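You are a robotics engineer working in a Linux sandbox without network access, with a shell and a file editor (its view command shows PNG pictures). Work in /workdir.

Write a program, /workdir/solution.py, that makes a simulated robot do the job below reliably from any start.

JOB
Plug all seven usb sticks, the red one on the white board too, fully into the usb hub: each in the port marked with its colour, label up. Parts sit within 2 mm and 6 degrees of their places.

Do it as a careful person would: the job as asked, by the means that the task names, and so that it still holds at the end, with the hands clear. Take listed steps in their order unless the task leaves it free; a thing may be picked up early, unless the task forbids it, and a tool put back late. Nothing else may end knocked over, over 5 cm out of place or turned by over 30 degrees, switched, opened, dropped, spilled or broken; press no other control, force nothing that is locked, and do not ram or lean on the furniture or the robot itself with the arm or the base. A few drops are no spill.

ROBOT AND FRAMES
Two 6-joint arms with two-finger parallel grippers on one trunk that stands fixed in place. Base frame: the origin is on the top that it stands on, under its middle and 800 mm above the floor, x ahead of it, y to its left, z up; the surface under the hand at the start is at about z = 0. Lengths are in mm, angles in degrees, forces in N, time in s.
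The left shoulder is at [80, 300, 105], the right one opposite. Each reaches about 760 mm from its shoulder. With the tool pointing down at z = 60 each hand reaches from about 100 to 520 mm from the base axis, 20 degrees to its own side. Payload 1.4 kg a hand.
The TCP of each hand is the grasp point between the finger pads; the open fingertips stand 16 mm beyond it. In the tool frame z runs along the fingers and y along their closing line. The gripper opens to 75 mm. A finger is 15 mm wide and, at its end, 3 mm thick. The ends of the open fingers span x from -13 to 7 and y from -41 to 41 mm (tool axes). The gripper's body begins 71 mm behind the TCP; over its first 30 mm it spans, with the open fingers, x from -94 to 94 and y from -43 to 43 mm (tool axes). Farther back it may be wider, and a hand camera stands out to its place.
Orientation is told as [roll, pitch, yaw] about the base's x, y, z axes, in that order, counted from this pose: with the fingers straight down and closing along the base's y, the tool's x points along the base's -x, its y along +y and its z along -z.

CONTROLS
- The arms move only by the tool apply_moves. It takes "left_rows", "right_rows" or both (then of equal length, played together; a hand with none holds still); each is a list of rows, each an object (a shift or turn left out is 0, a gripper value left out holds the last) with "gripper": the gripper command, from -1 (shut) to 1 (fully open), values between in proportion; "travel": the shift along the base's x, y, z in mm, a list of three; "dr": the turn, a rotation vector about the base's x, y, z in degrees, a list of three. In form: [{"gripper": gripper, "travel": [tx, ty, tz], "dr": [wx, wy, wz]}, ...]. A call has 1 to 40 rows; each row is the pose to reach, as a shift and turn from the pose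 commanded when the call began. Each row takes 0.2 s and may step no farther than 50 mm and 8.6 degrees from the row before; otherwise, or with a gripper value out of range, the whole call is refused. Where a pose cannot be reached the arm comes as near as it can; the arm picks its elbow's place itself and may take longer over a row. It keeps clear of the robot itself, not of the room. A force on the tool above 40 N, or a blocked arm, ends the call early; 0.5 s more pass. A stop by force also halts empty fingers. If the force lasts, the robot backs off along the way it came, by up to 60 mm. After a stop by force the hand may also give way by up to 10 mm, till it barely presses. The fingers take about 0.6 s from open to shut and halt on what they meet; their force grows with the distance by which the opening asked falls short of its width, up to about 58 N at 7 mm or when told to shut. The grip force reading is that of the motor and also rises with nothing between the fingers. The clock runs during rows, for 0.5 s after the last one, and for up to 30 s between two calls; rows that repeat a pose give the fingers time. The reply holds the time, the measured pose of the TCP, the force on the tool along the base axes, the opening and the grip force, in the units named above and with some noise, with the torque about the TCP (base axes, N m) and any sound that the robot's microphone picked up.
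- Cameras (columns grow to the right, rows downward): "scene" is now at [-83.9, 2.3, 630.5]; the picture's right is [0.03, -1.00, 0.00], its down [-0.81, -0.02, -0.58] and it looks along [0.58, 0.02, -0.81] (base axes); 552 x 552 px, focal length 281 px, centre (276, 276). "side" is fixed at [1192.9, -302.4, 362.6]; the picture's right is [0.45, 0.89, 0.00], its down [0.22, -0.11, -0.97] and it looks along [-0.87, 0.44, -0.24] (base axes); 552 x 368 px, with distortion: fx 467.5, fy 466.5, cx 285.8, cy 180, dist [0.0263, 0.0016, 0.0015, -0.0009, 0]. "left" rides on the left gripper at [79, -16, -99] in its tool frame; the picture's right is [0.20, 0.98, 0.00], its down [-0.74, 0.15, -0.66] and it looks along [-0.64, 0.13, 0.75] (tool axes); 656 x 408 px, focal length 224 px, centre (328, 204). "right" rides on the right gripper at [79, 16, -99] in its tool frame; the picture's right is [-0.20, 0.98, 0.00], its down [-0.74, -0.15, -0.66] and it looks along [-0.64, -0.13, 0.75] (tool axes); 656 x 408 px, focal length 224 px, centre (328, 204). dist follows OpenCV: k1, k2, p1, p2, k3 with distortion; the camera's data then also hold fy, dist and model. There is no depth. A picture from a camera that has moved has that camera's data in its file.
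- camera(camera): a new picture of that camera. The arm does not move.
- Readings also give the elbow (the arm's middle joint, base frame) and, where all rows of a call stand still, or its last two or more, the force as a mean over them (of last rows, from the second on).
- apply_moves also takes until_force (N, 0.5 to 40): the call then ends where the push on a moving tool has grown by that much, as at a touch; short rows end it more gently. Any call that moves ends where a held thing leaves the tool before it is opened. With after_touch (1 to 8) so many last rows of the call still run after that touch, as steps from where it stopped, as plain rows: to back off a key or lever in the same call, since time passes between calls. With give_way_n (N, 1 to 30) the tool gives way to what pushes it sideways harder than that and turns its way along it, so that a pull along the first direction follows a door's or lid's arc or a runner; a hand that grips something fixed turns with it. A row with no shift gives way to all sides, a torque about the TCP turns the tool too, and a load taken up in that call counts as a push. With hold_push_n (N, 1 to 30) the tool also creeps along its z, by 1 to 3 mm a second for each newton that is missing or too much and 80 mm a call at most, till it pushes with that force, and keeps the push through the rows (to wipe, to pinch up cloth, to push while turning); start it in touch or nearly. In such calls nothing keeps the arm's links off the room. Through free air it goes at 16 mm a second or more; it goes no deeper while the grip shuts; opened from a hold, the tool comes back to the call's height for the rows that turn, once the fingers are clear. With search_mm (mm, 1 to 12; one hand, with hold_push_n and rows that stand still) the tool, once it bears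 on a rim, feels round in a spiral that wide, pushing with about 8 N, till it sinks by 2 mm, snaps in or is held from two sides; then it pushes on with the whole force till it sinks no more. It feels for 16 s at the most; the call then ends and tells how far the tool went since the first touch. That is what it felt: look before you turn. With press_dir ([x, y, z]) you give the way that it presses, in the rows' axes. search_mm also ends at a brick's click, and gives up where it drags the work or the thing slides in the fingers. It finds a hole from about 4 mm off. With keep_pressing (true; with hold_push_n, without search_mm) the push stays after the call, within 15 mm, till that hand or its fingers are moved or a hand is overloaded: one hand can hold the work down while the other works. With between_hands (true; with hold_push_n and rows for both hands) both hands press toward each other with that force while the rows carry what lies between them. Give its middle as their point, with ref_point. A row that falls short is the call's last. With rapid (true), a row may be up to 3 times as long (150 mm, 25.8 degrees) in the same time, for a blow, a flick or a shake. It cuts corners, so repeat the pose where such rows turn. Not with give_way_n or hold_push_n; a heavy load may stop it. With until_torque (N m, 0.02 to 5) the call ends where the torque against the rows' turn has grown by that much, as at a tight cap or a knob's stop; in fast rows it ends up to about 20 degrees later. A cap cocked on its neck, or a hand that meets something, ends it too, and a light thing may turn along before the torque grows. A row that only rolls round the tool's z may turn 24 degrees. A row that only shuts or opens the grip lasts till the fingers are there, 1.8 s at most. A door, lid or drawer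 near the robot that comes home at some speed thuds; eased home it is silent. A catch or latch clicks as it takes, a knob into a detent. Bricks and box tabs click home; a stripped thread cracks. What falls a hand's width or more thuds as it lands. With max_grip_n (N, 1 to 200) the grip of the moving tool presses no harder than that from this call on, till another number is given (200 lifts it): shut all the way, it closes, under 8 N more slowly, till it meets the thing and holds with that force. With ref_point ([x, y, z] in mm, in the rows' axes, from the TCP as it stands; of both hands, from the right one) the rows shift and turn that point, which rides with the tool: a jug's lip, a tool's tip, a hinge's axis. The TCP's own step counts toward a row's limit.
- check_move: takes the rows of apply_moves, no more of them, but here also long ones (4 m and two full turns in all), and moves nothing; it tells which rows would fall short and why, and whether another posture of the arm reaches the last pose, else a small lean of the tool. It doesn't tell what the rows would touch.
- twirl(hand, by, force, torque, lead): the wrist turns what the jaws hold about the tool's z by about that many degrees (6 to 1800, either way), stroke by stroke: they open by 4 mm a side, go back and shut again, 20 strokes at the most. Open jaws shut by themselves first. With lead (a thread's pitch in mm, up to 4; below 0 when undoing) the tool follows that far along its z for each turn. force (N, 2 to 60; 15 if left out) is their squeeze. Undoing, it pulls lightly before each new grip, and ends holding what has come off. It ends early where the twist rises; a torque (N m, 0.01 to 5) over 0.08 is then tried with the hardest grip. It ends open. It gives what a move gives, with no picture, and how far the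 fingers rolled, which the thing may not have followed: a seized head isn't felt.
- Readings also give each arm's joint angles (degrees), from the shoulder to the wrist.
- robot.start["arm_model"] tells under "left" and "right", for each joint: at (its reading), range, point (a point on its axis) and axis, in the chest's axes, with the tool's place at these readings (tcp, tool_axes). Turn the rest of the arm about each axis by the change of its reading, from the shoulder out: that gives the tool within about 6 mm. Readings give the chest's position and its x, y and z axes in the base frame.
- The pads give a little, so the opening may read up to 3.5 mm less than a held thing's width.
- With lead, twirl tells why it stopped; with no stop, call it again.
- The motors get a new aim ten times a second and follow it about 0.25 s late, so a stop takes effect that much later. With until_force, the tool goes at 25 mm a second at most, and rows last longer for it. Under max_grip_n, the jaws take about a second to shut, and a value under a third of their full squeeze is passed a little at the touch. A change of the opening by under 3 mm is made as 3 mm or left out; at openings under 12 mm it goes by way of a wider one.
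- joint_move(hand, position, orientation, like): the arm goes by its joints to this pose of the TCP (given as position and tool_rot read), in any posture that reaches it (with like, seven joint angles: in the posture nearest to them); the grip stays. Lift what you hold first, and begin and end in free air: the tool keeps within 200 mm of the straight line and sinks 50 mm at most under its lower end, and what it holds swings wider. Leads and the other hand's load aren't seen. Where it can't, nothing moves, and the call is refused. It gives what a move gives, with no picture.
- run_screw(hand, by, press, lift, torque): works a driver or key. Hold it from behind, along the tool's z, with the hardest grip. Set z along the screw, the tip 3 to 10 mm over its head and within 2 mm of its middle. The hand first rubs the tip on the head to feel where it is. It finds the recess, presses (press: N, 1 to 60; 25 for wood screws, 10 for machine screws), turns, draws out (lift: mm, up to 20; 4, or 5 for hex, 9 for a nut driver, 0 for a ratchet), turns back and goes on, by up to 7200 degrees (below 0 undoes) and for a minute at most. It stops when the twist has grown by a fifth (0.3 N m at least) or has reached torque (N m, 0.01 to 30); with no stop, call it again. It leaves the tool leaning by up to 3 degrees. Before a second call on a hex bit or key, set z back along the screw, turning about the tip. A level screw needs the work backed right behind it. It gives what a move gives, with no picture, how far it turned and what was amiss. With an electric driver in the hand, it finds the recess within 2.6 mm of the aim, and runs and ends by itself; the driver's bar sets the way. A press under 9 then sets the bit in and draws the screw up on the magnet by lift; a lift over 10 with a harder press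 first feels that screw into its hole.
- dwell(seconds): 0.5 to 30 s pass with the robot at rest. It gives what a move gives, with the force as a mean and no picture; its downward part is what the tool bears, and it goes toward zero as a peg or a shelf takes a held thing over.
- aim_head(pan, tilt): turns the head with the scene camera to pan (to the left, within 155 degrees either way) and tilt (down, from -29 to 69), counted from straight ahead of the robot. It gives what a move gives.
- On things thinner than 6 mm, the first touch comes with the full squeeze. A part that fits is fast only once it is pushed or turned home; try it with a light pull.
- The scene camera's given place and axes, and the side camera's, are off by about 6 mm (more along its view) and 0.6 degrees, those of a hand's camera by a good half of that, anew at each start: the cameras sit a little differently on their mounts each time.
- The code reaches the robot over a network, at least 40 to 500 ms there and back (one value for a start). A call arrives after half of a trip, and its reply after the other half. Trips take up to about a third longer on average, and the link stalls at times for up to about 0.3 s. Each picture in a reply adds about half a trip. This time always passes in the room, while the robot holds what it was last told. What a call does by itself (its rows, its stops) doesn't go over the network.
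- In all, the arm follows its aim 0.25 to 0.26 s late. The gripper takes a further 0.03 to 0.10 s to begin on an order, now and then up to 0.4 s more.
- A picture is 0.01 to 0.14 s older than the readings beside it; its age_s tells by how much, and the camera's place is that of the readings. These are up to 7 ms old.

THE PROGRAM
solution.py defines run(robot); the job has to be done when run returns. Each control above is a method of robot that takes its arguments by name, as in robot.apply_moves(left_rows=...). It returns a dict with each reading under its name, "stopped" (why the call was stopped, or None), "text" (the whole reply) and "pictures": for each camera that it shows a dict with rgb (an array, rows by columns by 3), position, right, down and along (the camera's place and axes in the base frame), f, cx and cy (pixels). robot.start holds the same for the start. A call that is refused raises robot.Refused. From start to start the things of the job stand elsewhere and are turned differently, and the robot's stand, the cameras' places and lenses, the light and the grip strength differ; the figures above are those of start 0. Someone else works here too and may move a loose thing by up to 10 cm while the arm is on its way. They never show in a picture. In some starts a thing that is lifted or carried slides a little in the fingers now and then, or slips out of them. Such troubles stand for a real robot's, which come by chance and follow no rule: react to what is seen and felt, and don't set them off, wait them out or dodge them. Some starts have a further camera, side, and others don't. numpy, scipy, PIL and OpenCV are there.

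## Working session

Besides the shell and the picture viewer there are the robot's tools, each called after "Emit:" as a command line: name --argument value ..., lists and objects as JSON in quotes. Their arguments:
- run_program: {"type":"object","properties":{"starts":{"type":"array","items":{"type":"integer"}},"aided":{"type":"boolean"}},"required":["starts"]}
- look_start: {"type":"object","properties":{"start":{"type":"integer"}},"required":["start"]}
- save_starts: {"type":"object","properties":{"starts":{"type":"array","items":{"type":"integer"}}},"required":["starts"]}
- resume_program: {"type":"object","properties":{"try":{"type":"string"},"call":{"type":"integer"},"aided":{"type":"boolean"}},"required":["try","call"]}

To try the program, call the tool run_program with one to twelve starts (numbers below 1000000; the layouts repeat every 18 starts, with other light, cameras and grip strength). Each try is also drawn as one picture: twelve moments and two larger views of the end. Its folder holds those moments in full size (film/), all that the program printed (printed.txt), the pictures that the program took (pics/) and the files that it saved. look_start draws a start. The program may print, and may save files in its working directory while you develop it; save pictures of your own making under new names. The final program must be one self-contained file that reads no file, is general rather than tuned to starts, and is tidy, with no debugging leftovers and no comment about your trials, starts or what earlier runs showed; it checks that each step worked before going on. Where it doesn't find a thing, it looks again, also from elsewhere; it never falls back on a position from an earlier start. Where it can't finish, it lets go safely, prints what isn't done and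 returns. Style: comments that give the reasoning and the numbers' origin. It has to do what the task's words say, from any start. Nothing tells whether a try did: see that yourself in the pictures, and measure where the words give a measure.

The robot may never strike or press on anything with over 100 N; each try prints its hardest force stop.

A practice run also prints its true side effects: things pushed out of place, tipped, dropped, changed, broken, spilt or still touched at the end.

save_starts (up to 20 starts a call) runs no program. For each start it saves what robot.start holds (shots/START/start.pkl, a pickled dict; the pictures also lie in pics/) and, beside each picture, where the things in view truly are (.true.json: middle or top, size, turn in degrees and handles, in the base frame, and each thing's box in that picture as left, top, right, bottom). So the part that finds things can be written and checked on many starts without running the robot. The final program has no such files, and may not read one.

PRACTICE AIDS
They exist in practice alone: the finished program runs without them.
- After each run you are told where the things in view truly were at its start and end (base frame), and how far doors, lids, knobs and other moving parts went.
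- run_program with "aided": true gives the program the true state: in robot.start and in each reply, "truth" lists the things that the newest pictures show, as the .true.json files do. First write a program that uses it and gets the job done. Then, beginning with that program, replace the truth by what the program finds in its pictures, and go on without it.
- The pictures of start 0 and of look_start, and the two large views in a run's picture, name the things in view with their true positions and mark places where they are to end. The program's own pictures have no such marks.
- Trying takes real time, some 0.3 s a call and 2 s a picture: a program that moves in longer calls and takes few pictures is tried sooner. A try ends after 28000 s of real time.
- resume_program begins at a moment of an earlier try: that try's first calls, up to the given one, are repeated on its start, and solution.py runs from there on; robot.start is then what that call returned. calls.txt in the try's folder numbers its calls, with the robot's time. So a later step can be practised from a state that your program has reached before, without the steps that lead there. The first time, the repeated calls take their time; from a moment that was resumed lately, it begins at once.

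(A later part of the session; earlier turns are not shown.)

```bash
cd /workdir; grep -h "map" runs/038_start541/notes.txt runs/038_start524/notes.txt | cut -c12- | paste - - - - ; for s in 541 559 536; do grep -E "grazes|pushed|depth red" runs/038_start$s/notes.txt | cut -c1-120; done; echo; echo == 524; grep -v -E "blocked|map|   hub|cal |leads (wh|gr|or|bl|ye)" runs/038_start524/notes.txt | cut -c1-175
```

```text
map (0, 0, -31, -1) [15.0, None]	map (0, 3, -31, -1) [6.0, 24.0]	map (0, 6, -31, -1) [6.0, 12.0]	map (0, 0, -33.5, -1) [6.0, 24.0]
map (0, 3, -33.5, -1) [6.0, 13.0]	map (0, 6, -33.5, -1) [6.0, 6.0]	map (0, 0, -36, -1) [6.0, 15.0]	map (0, 3, -36, -1) [6.0, 6.0]
map (0, 6, -36, -1) [6.0, 6.0]	map (0, 0, -38.5, -1) [6.0, 6.0]	map (0, 3, -38.5, -1) [6.0, 6.0]	map (0, 6, -38.5, -1) [6.0, 6.0]
map (0, 0, -31, -1) no route	map (0, 3, -31, -1) no route	map (0, 6, -31, -1) [17.0, 6.0]	map (0, 0, -33.5, -1) no route
map (0, 3, -33.5, -1) [23.0, 6.0]	map (0, 6, -33.5, -1) [12.0, 6.0]	map (0, 0, -36, -1) no route	map (0, 3, -36, -1) [16.0, 6.0]
map (0, 6, -36, -1) [6.0, 6.0]	map (0, 0, -38.5, -1) [18.0, 6.0]	map (0, 3, -38.5, -1) [8.0, 6.0]	map (0, 6, -38.5, -1) [6.0, 6.0]
  60   208    grazes red left (0, 0, -31, -1)
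  60   208    grazes red left (0, 0, -33.5, -1)
  60   208    grazes red left (0, 3, -31, -1)
 105   354   pushed red 18.0 [12.2 -0.3  0.5] [ 0.8  1.9 -0.5]
 108   356   depth red 0.78 9 ((0.47), ([12. , -0.1, -0.3, -0. ,  1.2,  0.3]))
  60   236    grazes red left (0, 0, -31, -1)
  60   236    grazes red left (0, 0, -33.5, -1)
  60   236    grazes red left (0, 3, -31, -1)
 105   413   pushed red 18.0 [12.7  1.3  0.8] [-1.2 -0.3 -0.6]
 108   416   depth red 0.76 9 ((0.48), ([12. ,  0.2, -0.4, -0.4,  1.1, -0.6]))
 110   407   pushed red 18.0 [12.9  0.1  0.9] [-0.9  3.1 -0.6]
 113   410   depth red 0.74 9 ((0.49), ([12.5,  0.3, -0.4,  0.2,  0.4, -0.2]))

== 524
  62   241 leads red [(0.38, 625.0, 382.0, 90), (0.0, 159.0, -13.0, -66), (0.0, 345.0, 373.0, 120)]
  62   241   plan [('left', (-90, -28, 0), [-126.0, 45.0]), ('left', (0, 6, -33.5, -1), 'red')]
  64   300   spot red 0.81 [619. 382.  16.] 90 ((-0.0), (0.31), 'red', 0.84)
  64   300   plan [('left', (-90, -28, 0), [-126.0, 45.0]), ('left', (0, 6, -33.5, -1), 'red')]
  64   300 red left (-90, -28, 0) to 122
  68   310   inspect red 0.8 ((0.39), ([ 1. ,  0.3,  0.2,  1.1, -0.8,  0.8]))
  69   314   ground 5 0.3 z 9.9 [-6.  -1.8 -0.6]
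  74   323   grasp [-1.6 -0.4 -0.6 -0.2 -0.1  0.2] 55.9 [-0.9 -0.3  0.5]
  80   339   load red 0.62 None ((0.44), ([ 0.4,  0.4, -0. ,  0.1, -1. ,  0.5]))
  81   344   set [-0.7  1.4 -0.3  0.1  0.2  0.2] [ 0.  -0.8  1.2]
  83   348   plan [('left', (0, 6, -33.5, -1), 'red')]
  85   357   inspect red 0.79 ((0.43), ([-1.3, -0.9, -0.7, -0.3,  0.1, -0.7]))
  85   357 red left (0, 6, -33.5, -1) to red
  89   366   inspect red 0.72 ((0.5), ([ 0.8, -0. ,  0.5,  0.2,  0.5,  0.3]))
  95   377   grasp [ 0.4  0.8 -0.7 -0.1 -0.1  0. ] 20.0 [-0.2  0.2  0.2]
  97   386 !! red left (0, 6, -33.5, -1) red stopped in row 30 (left hand): the held thing left the tool; the commanded pose is now the measured one
 100   390   spot red 0.83 [446. 341.   5.] -9 ((-0.0), (0.46), 'red', 0.76)
 100   390   plan [('left', (0, -8, 0), [-126.0, 45.0]), ('left', (0, 3, -36, -1), 'red')]
 102   401   spot red 0.84 [443. 341.   8.] -9 ((-0.0), (0.55), 'red', 0.72)
 102   401 red left (0, -8, 0) to 122
 104   406   inspect red 0.72 ((0.64), ([-0.3,  0.1,  0.1,  0.5, -1.9,  0.7]))
 105   410   ground 5 -5.5 z 7.7 [-1.3 -0.5 -0.2]
 106   413   ground 11 -12.0 z 1.2 [1.7 0.4 0. ]
 107   416   ground 17 -12.1 z 1.1 [-1.2  0.   2.3]
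 112   425   grasp [ 3.  -1.5 -0.6 -0.1  0.8 -0.1] 18.9 [1.  0.  0.4]
 118   441   load red 0.59 ((0.74), False) ((0.74), ([ 0.5,  3. ,  1.3,  0. , -1.1,  1.9]))
 119   446   set [-0.1  1.  -0.1  0.3  0.1  0. ] [-1.  -0.5 -0.6]
 121   449   plan [('left', (0, 3, -36, -1), 'red')]
 123   456   inspect red 0.05 None
 123   456 !! lost red it is not where it seemed to be
 123   456   plan [('left', (0, 0, -38.5, -1), 'red')]
 125   466   inspect red 0.05 None
 125   466   spot red on edge 0.56 [168.  17.   7.] -165 ((-0.0), (0.63), 'red on edge', 0.58)
 125   466 !! lost red it is not where it seemed to be
 153   570 leads red [(1.2, 159.0, 24.0, 171), (0.08, 345.0, 363.0, -60), (0.07, 738.0, 185.0, -21)]
 153   570   plan [('left', (0, 6, 0), [-96.0, 45.0]), ('left', (0, 3, -36, -1), 'red')]
 157   616   spot red underside on edge 0.73 [163.  14.   4.] -165 ((-0.0), (0.75), 'red underside on edge', 0.68)
 157   616   drag left ('poke', -20, 0, 0, -8) [ 6. 24.  0.] [ 4.  9. 13.]
 159   629   spot red on edge 0.73 [161.  13.   4.] -165 ((-0.0), (0.53), 'red on edge', 0.72)
 159   629   drag left ('poke', -20, 0, 0, -8) [ 6. 24.  0.] [ 2.  8. 16.]
 159   629 red left ('poke', -20, 0, 0, -8) to aside
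 163   647   ground 5 10.5 z 24.0 [-1.  -1.1  2.9]
 168   656   plan [('left', (0, 6, 0), [-96.0, 45.0]), ('left', (0, 3, -36, -1), 'red')]
 171   665   spot red underside 0.88 [176.  15.   3.] 180 ((0.27), (0.31), 'red underside', 0.88)
 171   665   plan [('left', (0, 6, 0), [-31.0, -60.0]), ('left', (90, 28, 0), 'over')]
 174   679   spot red underside 0.92 [173.  15.   1.] -180 ((0.42), (0.35), 'red underside', 0.91)
 174   679 red left (0, 6, 0) to 58
 176   688   inspect red underside 0.87 ((0.42), ([ 0.9,  0. ,  0.7,  0. , -0.4, -0.2]))
 177   692   ground 5 6.1 z 5.2 [-1.4  3.   7. ]
 182   701   grasp [-2.  -2.5 -0.7  0.5 -0.6 -0.2] 18.5 [-0.3 -1.6  1.5]
 188   715   load red 0.24 None ((0.58), ([ 1.3, -0.6,  0.5, -0. ,  1.3, -1. ]))
 189   719   set [ 1.3 -0.2 -1.7  0.   0.1  0. ] [ 0.5 -0.6  3.5]
 191   722   plan [('left', (90, 28, 0), 'over')]
 193   730   inspect red underside 0.85 ((0.52), ([-0.4, -0.7, -0.2, -0.1, -0.2,  0.9]))
 193   730 red left (90, 28, 0) to over
 195   734   inspect red underside 0.82 ((0.59), ([ 0.2,  0.4,  0.1,  0.2,  0.1, -0.2]))
 199   744   grasp [-0.3  0.1 -1.   0.  -0.1  0.1] 55.9 [0.6 1.7 1.4]
 204   760   set [-1.2  0.3 -1.5  0.1  0.4  0.2] [ 1.3 -2.5  3.4]
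 214   785   grasp [ 0.  -0.  -1.   0.1  0.   0.1] 55.9 [ 0.8  0.1 -1. ]
 219   802   set [-0.3 -1.   1.2 -0.3 -0.1  0.1] [ 0.  -1.  -0.1]
 222   805   plan [('left', (0, -8, 0), [-96.0, 45.0]), ('left', (0, 3, -36, -1), 'red')]
 225   819   inspect red 0.73 ((0.53), ([-0.3, -2.8, -1.1,  0.5, -0. , -0.8]))
 225   819 red left (0, -8, 0) to 125
 228   825   inspect red 0.74 ((0.56), ([ 0.1,  0. ,  0.1,  0.7, -0. ,  0.3]))
 232   835   grasp [ 0.7 -0.6  0.5 -0.  -0.  -0.1] 18.5 [-0.6  0.  -0.3]
 238   849   load red 0.74 None ((0.44), ([0.1, 0. , 0.1, 0. , 0. , 0.5]))
 239   853   set [ 0.3 -1.3 -0.8  0.3 -0.2 -0. ] [ 0.4 -1.5  1.7]
 241   856   plan [('left', (0, 3, -36, -1), 'red')]
 243   863   inspect red 0.77 ((0.46), ([ 1.6,  3.3, -0.4, -0.1,  0.4, -0.2]))
 243   863 red left (0, 3, -36, -1) to red
 246   869   inspect red 0.76 ((0.55), ([-0.3, -0.3, -0.2,  0.3,  0.3,  0.2]))
 252   880   grasp [ 1.   0.9 -0.6 -0.1  0.2  0.1] 19.6 [-0.3 -0.5  0.9]
 254   887 !! red left (0, 3, -36, -1) red stopped in row 16 (left hand): the held thing left the tool; the commanded pose is now the measured one
 257   890   spot red 0.86 [282.  49.   3.] 81 ((-0.0), (0.34), 'red', 0.76)
 257   890   plan [('left', (-90, 6, 0), [-96.0, 45.0]), ('left', (0, 0, -38.5, -1), 'red')]
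 260   904   spot red 0.84 [282.  49.   2.] 81 ((-0.0), (0.43), 'red', 0.76)
 260   904 red left (-90, 6, 0) to 125
 264   914   inspect red 0.7 ((0.47), ([-0.8, -0.6,  0.4,  0.1, -0.2,  0.3]))
 265   918   ground 5 17.8 z 19.9 [-0.9  1.3 11. ]
 265   918 !! red left (-90, 6, 0) 125 the fingers find no ground
 267   921   plan [('left', (-90, 18, 0), [24.0, 45.0]), ('left', (0, 0, -38.5, -1), 'red')]
 270   928   spot red 0.91 [281.  48.   2.] 81 ((-0.0), (0.39), 'red', 0.77)
 270   928 red left (-90, 18, 0) to 137
 273   938 !! red left (-90, 18, 0) 137 the hand does not get to its place
 276   952   plan [('right', (180, -8, 0), [-144.0, -45.0]), ('left', (0, -14, 24), 'white')]
 276   952   plan [('left', (0, -8, 0), 'green')]
```

```bash
cd /workdir; echo == 523; grep -v -E "blocked|map|   hub|cal |leads (wh|gr|or|bl|ye)" runs/038_start523/notes.txt | cut -c1-175
```

```text
== 523
  60   203 leads red [(0.21, 594.0, 400.0, 90), (0.04, 573.0, 369.0, -150), (0.0, 308.0, -31.0, -114)]
  60   203    grazes red left (0, 0, -31, -1)
  60   203    grazes red left (0, 0, -33.5, -1)
  60   203    grazes red left (0, 3, -31, -1)
  60   203   plan [('left', (-90, -28, 0), [-126.0, 45.0]), ('left', (0, 3, -33.5, -1), 'red')]
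  62   243   spot red 0.75 [585. 406.  17.] 84 ((-0.0), (0.3), 'red', 0.79)
  62   243   plan [('left', (-90, -28, 0), [-126.0, 45.0]), ('left', (0, 3, -33.5, -1), 'red')]
  62   243 red left (-90, -28, 0) to 122
  66   251   inspect red 0.79 ((0.37), ([-1.5, -0.3,  0.5,  1.2, -1.1,  0.3]))
  67   254   ground 5 -0.4 z 4.8 [-4.  -0.9  0.1]
  72   262   grasp [-1.2  0.2 -1.5 -0.  -0.3  0.1] 55.8 [ 0.9 -0.2  1.1]
  77   274   load red 0.46 None ((0.42), ([ 0.9, -0.3,  1.2,  0.1, -1.3,  0.1]))
  78   277   set [-0.8  0.4  0.9  0.2  0.4 -0.2] [0.1 0.7 0.4]
  80   280   plan [('left', (0, 3, -33.5, -1), 'red')]
  83   289   inspect red 0.74 ((0.52), ([-0.1,  1.5, -0.6,  0.1,  0.3,  0.4]))
  83   289 red left (0, 3, -33.5, -1) to red
  85   292   inspect red 0.79 ((0.55), ([-0.3,  0.2, -0.4,  0.3,  0.2,  0.1]))
  91   301   grasp [-0.4  0.3  0.2 -0.2 -0.1  0.1] 19.8 [ 0.4  0.3 -0.6]
  96   315   load red 0.69 ((0.58), False) ((0.58), ([-0.3, -1.2, -0.5,  0. ,  2. , -1.9]))
 100   322   load red 0.72 ((0.59), False) ((0.46), ([-0.3, -0.5, -0.9,  0. ,  2.6, -1.3]))
 100   322   touch red [-1.8  5.2 -1.5] [ 0.   4.  -3.6 -0.   7.  -7.7] grip [ 0.8 -2.5 -3.3  0.   4.7 -3.9] [-3.1 -0.9  0.4]
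 102   333   load red 0.68 ((0.59), False) ((0.46), ([-0.1, -0.3, -0. ,  0. ,  0.1, -0.3]))
 102   333   swept red [0.7 0.5 0.2] [ 0.6  0.3 -0.2] [-3.1  1.5 -0.8]
 103   337   drawn back [-6.4 -0.3  0.4]
 106   341   load red 0.66 ((0.62), False) ((0.45), ([-0.1, -0.5, -0.1,  0. ,  0.2, -0.7]))
 106   341   touch red [ 0.6  4.2 -0.6] [-0.   4.3 -0.3 -0.1  4.9 -6.8] grip [ 0.1 -2.8 -2.9  0.   5.3 -4.9] [-4.   0.4  0. ]
 109   355   load red 0.68 ((0.58), False) ((0.48), ([-0.1, -0.1,  0.1,  0. , -0.4,  0.5]))
 109   355   swept red [ 1.2 -1.  -1.2] [ 0.7 -1.8 -0.9] [-3.9 -1.4 -2.8]
 110   359   drawn back [-4.7  0.4  1.4]
 113   363   load red 0.67 ((0.62), False) ((0.47), ([-0.2, -0.3, -0.1,  0. ,  0.2, -0.1]))
 113   363   touch red [-0.2  2.8 -0.2] [-0.   2.8 -0.3  0.   4.8 -6. ] grip [ 0.1 -3.1 -3.1  0.1  5.4 -4.9] [-3.3  0.2  0.1]
 115   380 !! red left (0, 3, -33.5, -1) red the stick has slipped
 117   384 !! trouble red stopped in row 8 (left hand): the held thing left the tool; the commanded pose is now the measured one
 119   389   plan [('left', (0, 6, -31, -1), 'red')]
 122   402   inspect red 0.04 None
 122   402 !! lost red it is not where it seemed to be
 122   402   plan [('left', (0, 0, -31, -1), 'red')]
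 124   410   inspect red 0.04 None
 124   410 !! lost red it is not where it seemed to be
 152   497 leads red [(0.68, 209.0, 377.0, -114), (0.05, 308.0, -29.0, -105), (0.04, 316.0, 401.0, 114)]
 152   497   plan [('left', (180, -8, 0), [-96.0, 45.0]), ('left', (0, 6, -31, -1), 'red')]
 155   535   spot red 0.8 [206. 376.   4.] -114 ((-0.0), (0.3), 'red', 0.79)
 155   535 red left (180, -8, 0) to 125
 157   543   inspect red 0.75 ((0.48), ([ 0.2, -0.2, -0. ,  0.1, -0.2, -0.8]))
 158   546   ground 5 1.9 z 3.1 [-0.3 -0.2  8.5]
 163   553   grasp [ 0.7  0.9 -0.6 -0.2  0.1  0.1] 18.6 [ 1.1 -0.7  0.9]
 169   571   load red 0.75 None ((0.54), ([ 0.4, -0.3, -0.4, -0. ,  0.4,  0.3]))
 170   574   set [-0.   0.6  1.1  0.2  0.1  0. ] [-0.8  0.1  0.3]
 172   576   plan [('left', (0, 6, -31, -1), 'red')]
 175   588   inspect red 0.8 ((0.47), ([-0.4,  2.4, -1.3,  0.1,  0.4,  0.1]))
 175   588 red left (0, 6, -31, -1) to red
 177   591   inspect red 0.8 ((0.54), ([-0.2,  0.1, -0.3,  0.2,  0.4, -0.1]))
 181   598   grasp [-0.6  1.7  0.7 -0.3 -0.2 -0.1] 19.8 [ 0.4 -0.1 -0.5]
 186   611   load red 0.71 None ((0.51), ([ 1.1,  0.3,  0.6,  0. ,  0.5, -0.5]))
 188   615 !! red left (0, 6, -31, -1) red stopped in row 1 (left hand): the held thing left the tool; the commanded pose is now the measured one
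 191   617   spot red 0.86 [160. 322.   4.] -9 ((-0.0), (0.37), 'red', 0.8)
 192   632   drag left ('poke', -4, 120, 0, -8) [12. 59.  0.] [-8. 11. 35.]
 194   643   spot red 0.86 [160. 321.   4.] -9 ((-0.0), (0.32), 'red', 0.83)
 194   643 red left ('poke', -4, 120, 0, -8) to aside
 196   649   ground 5 1.8 z 3.7 [-1.6  0.7  8.1]
 201   658   plan [('left', (0, -8, 0), [-96.0, 45.0]), ('left', (0, 0, -31, -1), 'red')]
 205   671   spot red 0.88 [170. 368.   2.] -9 ((-0.0), (0.35), 'red', 0.85)
 205   671   plan [('left', (0, -8, 0), [-96.0, 45.0]), ('left', (0, 0, -31, -1), 'red')]
 205   671 red left (0, -8, 0) to 125
 207   678   inspect red 0.79 ((0.43), ([ 0.2, -0.8, -0.2,  1. ,  0.8, -0.2]))
 208   682   ground 5 -2.1 z 4.1 [-0.8 -1.6  4.7]
 213   689   grasp [-1.4  0.3  0.2 -0.1  0.2  0. ] 18.6 [0.2 0.4 0.8]
 221   708   load red 0.75 None ((0.44), ([ 0. ,  0. , -0.4, -0. ,  1.6,  0. ]))
 222   711   set [-0.1  0.8  0.   0.3 -0.   0. ] [-0.3  0.4 -0.8]
 224   713   plan [('left', (0, 0, -31, -1), 'red')]
 226   719   inspect red 0.84 ((0.49), ([0.6, 0.6, 0.3, 0.1, 0.3, 0.5]))
 226   719 red left (0, 0, -31, -1) to red
 228   722   inspect red 0.73 ((0.57), ([-0.4,  0.2, -0.4,  0.2,  0. ,  0.1]))
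 232   728   grasp [ 0.2 -0.9  0.4 -0.  -0.1 -0.1] 19.8 [-0.8 -0.3 -0.5]
 237   742   load red 0.7 None ((0.56), ([ 0.1, -0.1,  0.3,  0. , -0.3,  0.5]))
 241   749   load red 0.7 ((0.59), False) ((0.45), ([-0.2, -0.7, -0.9,  0. ,  2.9, -2.9]))
 241   749   touch red [-0.5  4.9 -1.7] [ 0.   4.6 -2.1  0.3  7.  -8.5] grip [ 0.7 -0.8 -0.8  0.   2.4 -2.5] [-2.8 -0.3 -0.7]
 243   759   load red 0.72 ((0.57), False) ((0.46), ([-0. , -0. ,  0.1,  0. , -0.2,  0.1]))
 243   759   swept red [ 1.   1.6 -0.8] [ 0.6  2.2 -0.9] [-5.4 -0.9 -1.1]
 244   763   drawn back [-6.2 -0.8  0.8]
 247   767   load red 0.71 ((0.58), False) ((0.46), ([-0. , -0.1,  0. ,  0. , -0.1, -0.1]))
 247   767   touch red [ 0.5  5.6 -0. ] [-0.   5.8  0.3  0.1  4.6 -6. ] grip [ 0.  -0.7 -0.3  0.   2.8 -2.9] [-3.6 -1.  -0.2]
 250   781   load red 0.68 ((0.58), False) ((0.48), ([ 0. ,  0. , -0. ,  0. ,  0.1,  0.1]))
 250   781   swept red [ 1.4 -1.1 -1. ] [ 1.1 -1.8 -1.4] [-3.5 -1.4 -4.2]
 251   785   drawn back [-0.4 -0.6 -1.3]
 255   791   load red 0.71 ((0.59), False) ((0.45), ([-0. , -0.1, -0.1,  0. ,  0.2, -0.3]))
 255   791   touch red [-0.1  3.9 -0.4] [-0.   3.9 -0.5  0.   4.5 -6.3] grip [ 0.1 -0.9 -0.5  0.1  3.  -3.2] [-3.   0.2 -0.4]
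 258   808   load red 0.72 ((0.58), False) ((0.45), ([ 0. , -0.1,  0.1,  0. , -0.2, -0. ]))
 258   808   swept red [0.7 1.8 0.7] [-0.   1.7  1. ] [-3.4  2.2  0.3]
 259   812   drawn back [-7.2  0.6  1.2]
 262   816   load red 0.71 ((0.6), False) ((0.46), ([-0. , -0.1,  0.1,  0. , -0.2, -0. ]))
 262   816   touch red [0.1 4.6 0.3] [-0.   4.6  0.3 -0.1  4.6 -6.1] grip [-0.  -0.9 -0.3  0.1  2.9 -3.2] [-1.8  1.1 -0.7]
 266   836   load red 0.69 ((0.59), False) ((0.47), ([-0. , -0.1,  0. ,  0. ,  0. , -0.1]))
 266   836   swept red [ 0.3  0.3 -0.7] [-0.3  0.2 -0.9] [-4.  -0.7 -0.3]
 267   841   drawn back [-5.5  0.2  0.4]
 267   841 !! red left (0, 0, -31, -1) red the plug does not find the port
 272   858   set [-1.   2.8 -1.5  0.6  0.2 -0. ] [0.3 0.7 1. ]
 274   860   plan [('left', (0, 0, -36, -1), 'red')]
 276   868   inspect red 0.79 ((0.5), ([ 0.1,  0.1, -0.2,  0.1,  0.5, -0.5]))
 276   868 red left (0, 0, -36, -1) to red
 278   871   inspect red 0.79 ((0.58), ([-0.9, -0.2, -0.6,  0.3, -0.1,  0.2]))
 284   879   grasp [ 0.4  0.3 -0.1 -0.1  0.1 -0.1] 19.5 [-0.6 -0.5 -0.1]
 289   894   load red 0.74 ((0.64), False) ((0.54), ([-0.3, -0.4, -0.3,  0. ,  0.8, -0.1]))
 294   903   load red 0.72 ((0.58), False) ((0.44), ([-0.1, -0.7, -0.7,  0. ,  2.5, -2.5]))
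 294   903   touch red [-0.7  3.7 -2.3] [ 0.   3.3 -2.9  0.2  6.5 -8.5] grip [ 0.9 -1.4 -1.7 -0.   2.8 -2.7] [-3.2 -1.1  0.4]
 296   913   load red 0.73 None ((0.45), ([-0.1,  0. , -0.1,  0. ,  0.2,  0.8]))
 296   913   swept red [ 2.4 -1.1 -1.1] [ 2.4 -1.4 -1.3] [-4.5 -3.2 -1.3]
 296   913    dropped rows [25 26] of 27
 297   920   pushed red 18.0 [ 6.5  0.7 -0. ] [-1.6  5.2  0.3]
 297   920    dropped rows [26] of 27
 298   926    ?? left ["left hand out of reach, approached as far as the arm can: row 26 (row 26: the arm would meet the robot's body; short by 3.0 mm and"]
 298   926   pushed red 20.0 [7.9 0.9 0.7] [0.8 5.2 2.1]
 301   928   depth red 0.73 6 ((0.47), ([ 7.2, -0.3, -0.4, -0.6,  1.5, -3. ]))
 301   928 red in 7.2 left
 305   939   depth red 0.7 3 ((0.42), ([ 7. , -0.3, -0.6, -0.5,  2.1, -3.2]))
 305   939 red in 7.0 left
 311   948   grasp [ 0.6  0.6  1.5  0.2 -0.1  0. ] 19.8 [-0.7 -0.2 -0.8]
 312   954   pushed red 20.0 [12.6  0.3 -0.6] [1.2 1.2 0.3]
 315   957   depth red 0.68 9 ((0.5), ([12. , -0.3, -0.3, -0. ,  0.8, -3. ]))
 315   957 red in 12.0 left
 315   957   plan [('left', (0, -8, 0), [-144.0, -45.0]), ('left', (0, -14, 24), 'white')]
 315   957   plan [('left', (0, -8, 0), 'green')]
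```

```bash
cd /workdir; ls; ls dev | head -100; wc -l dev/p?.py
```

```text
dev
montage.py
pics
runs
shots
solution.py
start0
e20.py
e21.py
e23.py
e30.py
e31.py
e32.py
e40.py
e41.py
ed.py
final.py
final_a.py
final_b.py
final_c.py
geo.py
h.py
hub0.py
hub1.py
kin0.py
lib.py
mk.sh
mont.py
n.sh
old
ov.py
p0.py
p1.py
p2.py
p3.py
p4.py
p5.py
p6.py
rec.py
t_stickgeo.py
t_stickgeo2.py
v1
v2
v3
v4
v5
v6
v7
v8
v9
    51 dev/p0.py
   155 dev/p1.py
   311 dev/p2.py
   260 dev/p3.py
   404 dev/p4.py
   371 dev/p5.py
   623 dev/p6.py
  2175 total
```

```bash
cd /workdir; cat dev/p0.py dev/p5.py
```

```text
"""Plugs seven usb sticks into the ports of their colour.

The arms' readings are several millimetres off, and a port takes a plug from only one. So each arm
first learns its errors from pictures of the hub. Sticks are found by comparing pictures with
drawings of them. A planner picks hand and grip for each, with a stop on the hub's top where one
grip does not serve both ends of the way. At the port the plug is rubbed over the mouth till it
enters, and pushed home; a last picture tells how deep it sits.

Poses are 4 x 4 matrices in the base frame unless told otherwise; units are mm, degrees and N.
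"""
import contextlib
import copy
import itertools
import re

import cv2
import numpy as np
from scipy.optimize import least_squares, linear_sum_assignment
from scipy.spatial.transform import Rotation
from scipy.special import ndtr

COLOURS = ("red", "white", "green", "orange", "black", "yellow", "blue")
# Print colours as sRGB, read off the labels and scaled so that white is 1.
TINT = {"red": (0.88, 0.12, 0.12), "white": (1.0, 1.0, 1.0), "green": (0.13, 0.58, 0.22),
        "orange": (0.98, 0.47, 0.11), "black": (0.15, 0.15, 0.16), "yellow": (0.98, 0.77, 0.12),
        "blue": (0.13, 0.29, 0.77)}

# Hub frame: on the table under the middle port, x into the hub, z up. All sizes come from
# a bundle adjustment of hand camera pictures.
PORT_PITCH = 46.0
PORT_Z = 23.0
HUB_SIZE = (51.0, 320.0, 46.0)

# Stick frame: middle of the body's front face, x toward the plug, z toward the label.
BODY_LENGTH = 43.5
BODY_HALF_WIDTH = 9.35
BODY_HALF_HEIGHT = 4.0
PLUG_LENGTH = 13.5
PLUG_HALF_WIDTH = 5.95
PLUG_HALF_HEIGHT = 1.9
LABEL_X = -17.4
EDGE_RISE = 2 * (BODY_HALF_WIDTH - BODY_HALF_HEIGHT)  # how much taller a stick is on its edge
STICK_MIDDLE = (PLUG_LENGTH - BODY_LENGTH) / 2

# One finger in the tool frame as (x, distance outward from its pad, z), measured in the hands'
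# own pictures. It is a thin blade that widens toward -x like a wedge.
TIP = np.array([2.0, 0.0, 14.3])
BLADE = np.array([(7, 0, 14.3), (7, 2.3, 14.3), (-3.5, 0, 14.3), (-3.5, 2.4, 14.3),
                  (6, 0, -12), (6, 8.2, -12), (-28.5, 0, -12), (-28.5, 3, -12)])
SHANK = np.array([*BLADE[4:], (10, 23, -55), (10, 23, -78), (10, 0, -78), (-50, 0, -38), (-50, 12, -50),
                  (-75, 0, -78)])


# ---------------------------------------------------------------------------- planning

PUSH = 18.0  # N; these plugs are home at about 14
ON_HUB = HUB_SIZE[2] + 4.25  # height of the middle of a stick that lies on the hub
# Things in the way are blocks: a frame, three half sizes and a radius by which the outline is widened.
TABLE = frame((0, 0, -100)), (2000, 2000, 100), 0
# The trunk's foot, clamp and post as the hand cameras show them, with 5 mm to spare.
TRUNK = [(frame(), (0, 0, height), radius) for radius, height in ((65, 45), (52, 80), (30, 600))]
# The plates that the arms stand on.
PLATES = [(frame((60, y, 0)), (36, 100, 21), 0) for y in (300, -300)]
STICK_AXIS = np.array([(x, 0, 0) for x in (-BODY_LENGTH, STICK_MIDDLE, PLUG_LENGTH)])


def hand_points(opening):
    """Points along the edges of both fingers and of the gripper's body, and on the camera."""
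    roots = np.array([(10, 0, -55), (10, 23, -55), (-50, 0, -38), (-50, 12, -38)])
    fronts = np.array([(-92, 0, -47), (-92, 23, -47)])
    edges = [np.linspace(a, b, 8).reshape(-1, 3)
             for a, b in ((BLADE[:4], BLADE[4:]), (BLADE[4:], roots), (roots[2:], fronts))]
    body = [(-94, y, z) for y in (-43, -14, 14, 43) for z in (-71, -101)]
    return np.vstack([*fingers(np.vstack(edges), opening), body, (94, -25, -85), (94, 0, -85), (94, 25, -85)])


def clearance(poses, points, blocks):
    """How far the points of a body keep from some blocks, for a stack of its poses."""
    def distance(beyond):
        return np.linalg.norm(np.maximum(beyond, 0), axis=-1) + np.minimum(beyond.max(-1), 0)

    least = np.full(poses.shape[:-2], np.inf)
    for T, half, radius in blocks:
        beyond = np.abs(carry_each(inv(T) @ poses, points)) - half
        outline = distance(beyond[..., :2]) - radius
        least = np.minimum(least, distance(np.stack([outline, beyond[..., 2]], -1)).min(-1))
    return least


def stick_block(S):
    return S @ frame((STICK_MIDDLE, 0, 0)), ((BODY_LENGTH + PLUG_LENGTH) / 2, BODY_HALF_WIDTH, BODY_HALF_HEIGHT), 0


def above_table(S):
    """Far from the hub an arm's heights can be 10 mm off, but no stick lies below the table."""
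    return raised(S, max(0, BODY_HALF_HEIGHT - S[2, 3]))


def place_name(S):
    return tuple(np.round(np.r_[middle_of(S)[:2], heading(S)] / 15))


class Grip:
    """A way to hold a stick; pose is the tool's pose in the stick's frame.

    At turn 0 the fingers' wedges point toward the plug, at 180 toward the tail, and at 90 either
    way the fingers close on the stick's ends. A rolled grip pinches two opposite long edges of
    the body, which friction holds up to about 45 degrees. It lets the wrist stand aside where
    a port lies close in front of the arm's foot. Where even the fingers have no room there, they
    hold the stick some mm farther ahead, and may then get it only part way in. A stick that lies
    close to an arm's foot is taken by whichever end is farther from it.

    A grip's use is to carry, only to push on a stick that is in its port, or to turn one over.
    """

    def __init__(self, turn, pitch, roll=0, ahead=0, use="carry"):
        self.roll, self.endwise, self.use = roll, abs(turn) == 90, use
        self.part_way = roll != 0 and ahead > 0 and pitch > -20
        self.opening, self.release = (75, 70) if self.endwise else (30, 27) if roll else (40, 28)
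        self.widths = (50, 60) if self.endwise else (16, 23)
        # At turn 0 the hold is just so far back that the wedges stay off the hub's upper edge.
        x = STICK_MIDDLE if self.endwise else -17 if turn else np.clip(-34 - pitch / 2 - abs(roll) / 5, -37, -31)
        # The fingertips' rounded ends touch the ground 1.5 mm before their outlines would.
        depth = 2 + 0.13 * abs(roll) - 1.5 * (use == "push") if roll else BODY_HALF_HEIGHT - 1.25
        tool = tool_frame((0, 0, 0), 0, pitch, turn)
        pad = carry(tool, TIP - (pitch / 10, 0, 0))
        tool[:3, 3] = x + ahead - pad[0], -pad[1], -depth - carry(tool, BLADE)[:, 2].min()
        self.pose = frame(roll=roll) @ tool
        # A stroke stands a flat stick on its long side. The hand can swing no farther without
        # meeting the hub with its wedges at one end or the table with its camera at the other.
        self.stroke = on_edge(frame(), 84 * np.sign(turn))
        self.cost = (abs(pitch + 8) / 80 + abs(roll) / 40 + max(0, abs(roll) - 32) / 10 * (use == "carry")
                     + abs(ahead) / 20 + 0.6 * self.endwise)
        self.name = (turn, pitch, roll) + (ahead,) * bool(ahead)  # DEV

    def at_port(self, port, depth, y=0, z=0):
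        """The pose to bring the stick to, for its plug's tip at a point of a port's frame.

        The first 5 mm of a port have play. Till then a steeply rolled hand also swings the stick's
        tail aside and up, which gains as much room for the camera as 8 more degrees of roll would.
        Where the tail would come down on an arm's foot, it is swung the more the farther out it is.
        """
        tight = self.roll != 0 and clearance(on_axis(port, -8), STICK_AXIS, PLATES) < 10
        share = np.clip((10 - depth) / 5, 0, 1) * (tight or abs(self.roll) > 28)
        swing = 6 * share + 2 * max(0, -depth) * tight
        return port @ frame((depth, y, z), 0, 4 * share, swing * np.sign(self.roll)) @ inv(PLUG_TIP)


class Poke:
    """The shut fingertips set on a stick's top at x, to drag it. In the planning it stands for a grip.

    Leaning fingers may reach some mm beyond the stick's axis: if they miss its top, they then hook it.
    """

    opening = release = roll = 0

    def __init__(self, x, turn, roll, pitch, beyond=0):
        self.pose = frame(yaw=turn) @ tool_frame((0, 0, 0), roll, pitch)
        onward = beyond * self.pose[:2, 2] / np.linalg.norm(self.pose[:2, 2])
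        self.pose[:2, 3] = (x, 0) + onward - carry(self.pose, TIP - (pitch / 10, 0, 0))[:2]
        self.pose[2, 3] = BODY_HALF_HEIGHT - carry(self.pose, fingers(BLADE, 0))[..., 2].min()
        self.cost = (abs(roll) + abs(pitch + 8)) / 80 + abs(x + 20) / 40
        self.name = ("poke", x, turn, roll, pitch)  # DEV


GRIPS = ([Grip(turn, pitch) for turn in (0, 180, 90, -90) for pitch in (18, 6, -8, -18, -28, -36, -42)]
         + [Grip(turn, pitch, 0, ahead) for turn, ahead in ((0, 15), (0, 29), (180, 9), (180, -16))
            for pitch in (27, 18, 6, -8)]
         + [Grip(0, pitch, side * roll) for side in (1, -1) for roll in (16, 24) for pitch in (-14, -7, 0, 6)]
         + [Grip(0, pitch, 24, ahead) for pitch, ahead in ((-21, 8), (-14, 8), (-14, 11))]
         # Steep grips roll to the left, where the lower finger can pass the hub's end.
         + [Grip(0, pitch, 31) for pitch in (-14, -7, 0)]
         + [Grip(0, pitch, roll, -1) for roll in (-31, -33.5, -36, -38.5, -41, -44) for pitch in (0, 3, 6)]
         + [Grip(0, pitch, roll, -4, "push") for roll in (-31, -36, -41, -46) for pitch in (0, 4)]
         + [Grip(turn, 28, use="turn") for turn in (90, -90)])
POKES = [Poke(x, turn, *lean) for x in (-36, -20, -4) for turn in range(0, 360, 30)
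         for lean in ((0, -8), (0, 18), (0, -35), (25, 0), (-25, 0), (45, 0), (-45, 0))]
# By the arm model, grips reach about 640 mm from an arm's axis, and shut fingers that lean far sideways about 745.
GRIP_REACH = 640.0
FAR_POKES = [Poke(-20, turn, roll, 0, 7) for turn in range(0, 360, 15) for roll in (45, -45, 54, -54, 62, -62)]


class Planner:
    """Finds the cheapest series of carries that takes a stick to its port.

    No one grip serves for every stick, and neither arm reaches everywhere, so a stick may be
    put down on the hub's top, a place known to be clear, and taken again another way. Costs
    count in carries; a row of them holds one for each hand and grip.
    """

    def __init__(self, hub):
        self.hub = hub
        self.ways = [(hand, grip) for hand in hub.hands for grip in GRIPS]
        self.doubts, self.reachable = {}, set()
        self.hub_block = hub.pose @ frame((HUB_SIZE[0] / 2, 0, 0)), (HUB_SIZE[0] / 2, HUB_SIZE[1] / 2, HUB_SIZE[2]), 0
        ys = np.arange(-135, 136, 30)
        # The stick's weight acts about 19 mm behind its front face.
        flat = [frame((HUB_SIZE[0] / 2, y, ON_HUB), yaw=yaw) @ frame((19, 0, 0))
                for y in ys for yaw in range(0, 360, 30)]
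        # For a rolled grip the tail lies aslant over the front edge, so that one finger can pass below it.
        edge = [frame((0, y - 10 * np.sign(yaw), ON_HUB), yaw=yaw) @ frame((27, 0, 0))
                for y in ys for yaw in (-55, -45, 45)]
        self.places = hub.pose @ np.array(flat + edge)
        self.costs = self.reach_costs(self.places) + self.room_costs(self.places, [])
        self.costs[len(flat):] += np.tile((0.3, 0.15, 0.15), len(ys))[:, None]
        self.costs[len(flat):] += self.only(lambda grip: grip.use != "turn")

    def only(self, test):
        """A row of costs that rules out the grips which fail a test."""
        return np.array([0 if test(grip) else np.inf for _, grip in self.ways])

    def reach_costs(self, sticks, grips=GRIPS):
        """Rows of costs for being near the limits of an arm."""
        tools, rows = sticks[:, None] @ np.array([grip.pose for grip in grips]), []
        for hand in self.hub.hands:
            q, miss = hand.joints_for(tools)
            slack = np.minimum(q - hand.chain.low, hand.chain.high - q)
            camera = (tools @ hand.mount)[..., :2, 3]
            cost = (np.maximum(0, 1 - slack / 12) ** 2).sum(-1) + [grip.cost for grip in grips]
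            # The camera must keep about 100 mm from the arm's foot and 60 from the trunk.
            for centre, room in ((hand.chain.foot, 135), ((0, 0), 95)):
                cost += np.maximum(0, room - np.linalg.norm(camera - centre, axis=-1)) / 60
            cost += np.maximum(0, -hand.outward * tools[..., 1, 3]) / 250
            # The robot judges by its readings whether the arm clears the trunk's post, and they can be 20 mm off.
            joints = hand.chain.forward(q + hand.bend(q))[1][..., 2:, :2]
            from_post = np.linalg.norm(np.linspace(joints[..., :-1, :], joints[..., 1:, :], 9), axis=-1).min((0, -1))
            rows.append(np.where((miss < 0.5) & (from_post > 68), cost + np.maximum(0, 100 - from_post) / 40, np.inf))
        return np.hstack(rows)

    def room_costs(self, sticks, others, grips=GRIPS, ported=False):
        """Rows of costs for coming near the table, the trunk, the hub and other sticks."""
        blocks, rooms = [TABLE, *TRUNK, *PLATES, self.hub_block, *map(stick_block, others)], []
        for grip in grips:
            # Level fingertips are meant to touch what the stick lies on, so they count as lifted a little.
            tools = raised(sticks @ grip.pose, 0 if ported or grip.roll else 5)
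            openings = (20, grip.release) if ported else (grip.opening,)
            rooms.append(clearance(tools, np.vstack([hand_points(opening) for opening in openings]), blocks))
        room = np.stack(rooms, -1)
        return np.tile(np.where(room > 0, np.maximum(0, 1 - room / 4.5) * 0.7, np.inf), 2)

    def sight_costs(self, S, grips=GRIPS):
        """The row of costs for the hub hiding a stick from the camera of a hand that comes down to it."""
        cameras = np.array([(back(S @ grip.pose, 50) @ hand.mount)[:3, 3] for hand in self.hub.hands for grip in grips])
        T, half, _ = self.hub_block
        lines = carry(inv(T), np.linspace(carry(S, STICK_AXIS)[:, None], cameras, 25))
        return 1.5 * (np.abs(lines) < half).all(-1).any(0).mean(0)

    def stroke_costs(self, sticks, others):
        """Rows of costs for the far end of the stroke, in the grips that turn a stick over."""
        rows = np.zeros((len(sticks), len(self.ways)))
        # Fingers that shut across the hub's top would grip the hub instead of the stick.
        across = (sticks[:, 2, 3] > 35) & (np.abs(sticks[:, :3, 0] @ self.hub.pose[:3, 0]) > 0.6)
        for k, grip in enumerate(GRIPS):
            if grip.use == "turn":
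                ends = sticks @ grip.stroke
                rows[:, k::len(GRIPS)] = self.reach_costs(ends, [grip]) + self.room_costs(ends, others, [grip])
                rows[across, k::len(GRIPS)] = np.inf
        return rows

    def source(self, S, others):
        """The name of the place where a stick lies, and its row of costs."""
        for k, place in enumerate(self.places):
            if np.linalg.norm(middle_of(place) - middle_of(S)) < 6 and abs(wrap(heading(place) - heading(S))) < 8:
                return k, self.costs[k]
        level = above_table(S)
        row = (self.reach_costs(S[None]) + self.room_costs(level[None], others))[0] + self.sight_costs(level)
        # Wide open fingers may meet something unknown; rolled ones would meet what the stick lies on.
        return place_name(S), row + [np.inf if grip.roll else 2.0 * grip.endwise for _, grip in self.ways]

    def port_costs(self, seat, others, again=False):
        """The row of costs at a port. A first push may end with the fingers on the hub, if the stick is half in."""
        home, half = self.room_costs(np.array([seat, on_axis(seat, 6.5)]), others, ported=True)
        row = self.reach_costs(seat[None])[0] + (3 * home if again else np.minimum(home, half + 0.7))
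        return row + self.only(lambda grip: not grip.endwise and grip.pose[0, 0] < 0)

    def way_to_port(self, colour, others, depth):
        """The best hand and grip for a stick that is part way in its port."""
        seat = self.hub.pose @ self.hub.port(colour)
        row = self.port_costs(seat, others, True) + self.doubt_costs((colour, "again"), self.ways)
        for way in np.argsort(row)[:np.isfinite(row).sum()]:
            hand, grip = self.ways[way]
            if self.in_reach(hand, grip, [on_axis(seat, depth - 1), on_axis(seat, PLUG_LENGTH + 3)], PUSH):
                return hand, grip
        raise Trouble("no hand gets to the port")

    def doubt(self, place, hand, grip, cost=1.5):
        """Makes a way of holding less likely to be chosen again at a place."""
        self.doubts[place, hand, grip] = self.doubts.get((place, hand, grip), 0) + cost

    def doubt_costs(self, place, ways):
        return np.array([self.doubts.get((place, *way), 0) for way in ways])

    def plan(self, S, goal, others, ready=None):
        """The first carry as (hand, grip, from where, to where, pose there), or None if there is no way.

        The goal is the colour of a port, or "over" for a stick that has to be turned over. The other
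        places are named as in source. The carry ready, for which a hand is already over the stick,
        is preferred.
        """
        start, first = self.source(S, others)
        names, poses = [*range(len(self.places)), start, goal], [*self.places, S, S]
        rows = np.vstack([self.costs, first, self.only(lambda grip: grip.use == "turn")])
        if goal == "over":
            rows[:-1] += self.stroke_costs(np.array(poses[:-1]), others) + self.only(lambda grip: grip.use != "push")
        else:
            poses[-1] = self.hub.pose @ self.hub.port(goal)
            rows[-1] = self.port_costs(poses[-1], others)
            rows += self.only(lambda grip: grip.use == "carry")
        rows[-2] -= [0.4 * (way == ready) for way in self.ways]
        for other in others:
            if other[2, 3] > 35:
                rows[:-2][np.linalg.norm(self.places[:, :3, 3] - other[:3, 3], axis=1) < 110] = np.inf
        while True:
            carries = self.cheapest(rows + [self.doubt_costs(name, self.ways) for name in names])
            if carries is None:
                return None
            # The robot's own check has the last word; the port is the likeliest to fail it.
            stops = [(node, way) for way, *nodes in carries for node in nodes if names[node] != "over"][::-1]
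            for node, way in stops:
                if (names[node], way) not in self.reachable:
                    if not (self.can_plug if names[node] == goal else self.can_take)(*self.ways[way], poses[node]):
                        note("   blocked", names[node], self.ways[way][0].side, self.ways[way][1].name, quiet=True)  # DEV
                        self.doubt(names[node], *self.ways[way], np.inf)
                        break
                    self.reachable.add((names[node], way))
                    if names[node] == goal and self.grazes(*self.ways[way], poses[node]):
                        note("   grazes", names[node], self.ways[way][0].side, self.ways[way][1].name, quiet=True)  # DEV
                        self.doubt(goal, *self.ways[way], 0.6)
                        break
            else:
                note("  plan", [(self.ways[w][0].side, self.ways[w][1].name, names[b] if b == len(names) - 1 else show(inv(self.hub.pose) @ poses[b])[[1, 5]].round().tolist()) for w, a, b in carries], quiet=True)  # DEV
                way, _, end = carries[0]
                return (*self.ways[way], start, names[end], poses[end])

    @staticmethod
    def cheapest(rows):
        """The carries (way, from, to) that lead from the last row but one to the last, five at most."""
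        total, steps = np.full(len(rows), np.inf), []
        total[-2] = 0
        for _ in range(5):
            taken = total[:, None] + rows + 1
            brought = taken.min(0) + rows
            total = brought.min(1)
            steps.append((taken.argmin(0), brought.argmin(1), total[-1]))
            total[-2:] = np.inf
        count = int(np.argmin([cost for _, _, cost in steps]))
        if not np.isfinite(steps[count][2]):
            return None
        carries, end = [], len(rows) - 1
        for origins, ways, _ in steps[count::-1]:
            carries.insert(0, (ways[end], origins[ways[end]], end))
            end = carries[0][1]
        return carries

    def plan_drag(self, S, others, ready, label_side=None):
        """A drag under the fingertips, told like a carry but with its shift for the pose, or None.

        A flat stick is dragged 60 mm toward open ground within reach. One that stands on its edge is
        pulled over, if there is room then away from its label_side, so that the label comes up.
        """
        standing, level, start = label_side is not None, above_table(S), place_name(S)
        shifts = np.array([(S @ frame(yaw=yaw))[:3, 0] for yaw in range(0, 360, 30)]) * (25 if standing else 60)
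        strokes = np.array([[frame(share * shift) @ level for share in (0, 0.5, 1)] for shift in shifts])
        # No grip gets within some 85 mm of an arm's axis, and pins stand behind the hub.
        shunned = [*((frame((*hand.chain.foot, 0)), (0, 0, 100), 85) for hand in self.hub.hands),
                   (self.hub.pose @ frame((130, 0, 0)), (40, HUB_SIZE[1] / 2, 20), 0)]
        room = np.minimum(60, clearance(strokes, STICK_AXIS, [*TRUNK, *PLATES, self.hub_block, *shunned,
                                                             *map(stick_block, others)]))
        middles = carry_each(strokes, STICK_AXIS)[..., 1, :2]
        spare = GRIP_REACH - np.min([np.linalg.norm(middles - hand.chain.foot, axis=-1) for hand in self.hub.hands], 0)
        room, pokes = np.minimum(room, spare), FAR_POKES if spare[0, 0] < 50 else POKES
        useful = np.abs(shifts @ S[:3, 1]) > 20 if standing else room[:, 2] > room[:, 0] + 10
        useful &= room.min(1) > min(room[0, 0], 12) - 2
        if not useful.any():
            return None
        shifts, strokes = shifts[useful], raised(strokes[useful], EDGE_RISE * standing)
        worth = 1.5 * (shifts @ label_side > 0) if standing else -room[useful, 2] / 20
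        poses, ways = strokes.reshape(-1, 4, 4), [(hand, poke) for hand in self.hub.hands for poke in pokes]
        rows = self.reach_costs(poses, pokes) + self.room_costs(poses, others, pokes)
        rows = rows.reshape(len(shifts), 3, -1).max(1)
        rows += (worth[:, None] + self.sight_costs(level, pokes) + self.doubt_costs(start, ways)
                 - [0.4 * (way == ready) for way in ways])
        for way in np.argsort(rows.min(0))[:min(40, np.isfinite(rows.min(0)).sum())]:
            k = rows[:, way].argmin()
            if self.in_reach(*ways[way], strokes[k][::-1]):
                note("  drag", ways[way][0].side, ways[way][1].name, shifts[k].round(), room[useful][k].round(), quiet=True)  # DEV
                return (*ways[way], start, "aside", shifts[k])
            note("   blocked", "drag", ways[way][0].side, ways[way][1].name, quiet=True)  # DEV
            self.doubt(start, *ways[way], np.inf)
        return None

    def can_take(self, hand, grip, S):
        spots = [S @ frame((x, y, 0)) for x, y in ((-3, 0), (0, 3), (0, -3), (3, 0))]
        return (self.in_reach(hand, grip, spots)
                and (grip.use != "turn" or self.in_reach(hand, grip, spots @ grip.stroke)))

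    def can_plug(self, hand, grip, port):
        spots = (-7, 0), (-1, 4), (-1, -4), (PLUG_LENGTH + 3, 0)
        return self.in_reach(hand, grip, [grip.at_port(port, *spot) for spot in spots], PUSH)

    @staticmethod
    def grazes(hand, grip, port):
        """Whether the camera would touch the arm's foot at a port, which leaves the stick askew in it.

        The robot keeps its readings clear of itself, so it is asked about the true angles as well.
        Its own margin is about 2 mm.
        """
        q = hand.joints_for(on_axis(port, PLUG_LENGTH + 2) @ grip.pose)[0]
        true = np.clip(q + hand.bend(q), hand.chain.low + 1, hand.chain.high - 1)
        return hand.route(grip.at_port(port, -7) @ grip.pose, [true]) is None

    def in_reach(self, hand, grip, sticks, push=0):
        """Whether the robot gets a stick to these poses, and can then push it on or else draw the hand back."""
        tools = np.array(sticks) @ grip.pose
        path = hand.joints_for(tools)[0]
        if push:
            path = np.vstack([path, path[-1] + hand.lead(path[-1], sticks[-1][:3, 3], push * sticks[-1][:3, 0])])
        else:
            path = np.vstack([path, hand.line(back(tools[-1], 70), start=path[-1])])
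        # The other arm may be what is in the way.
        return (hand.route(tools[0], path) is not None
                or hand.partner.park() and hand.route(tools[0], path) is not None)
```

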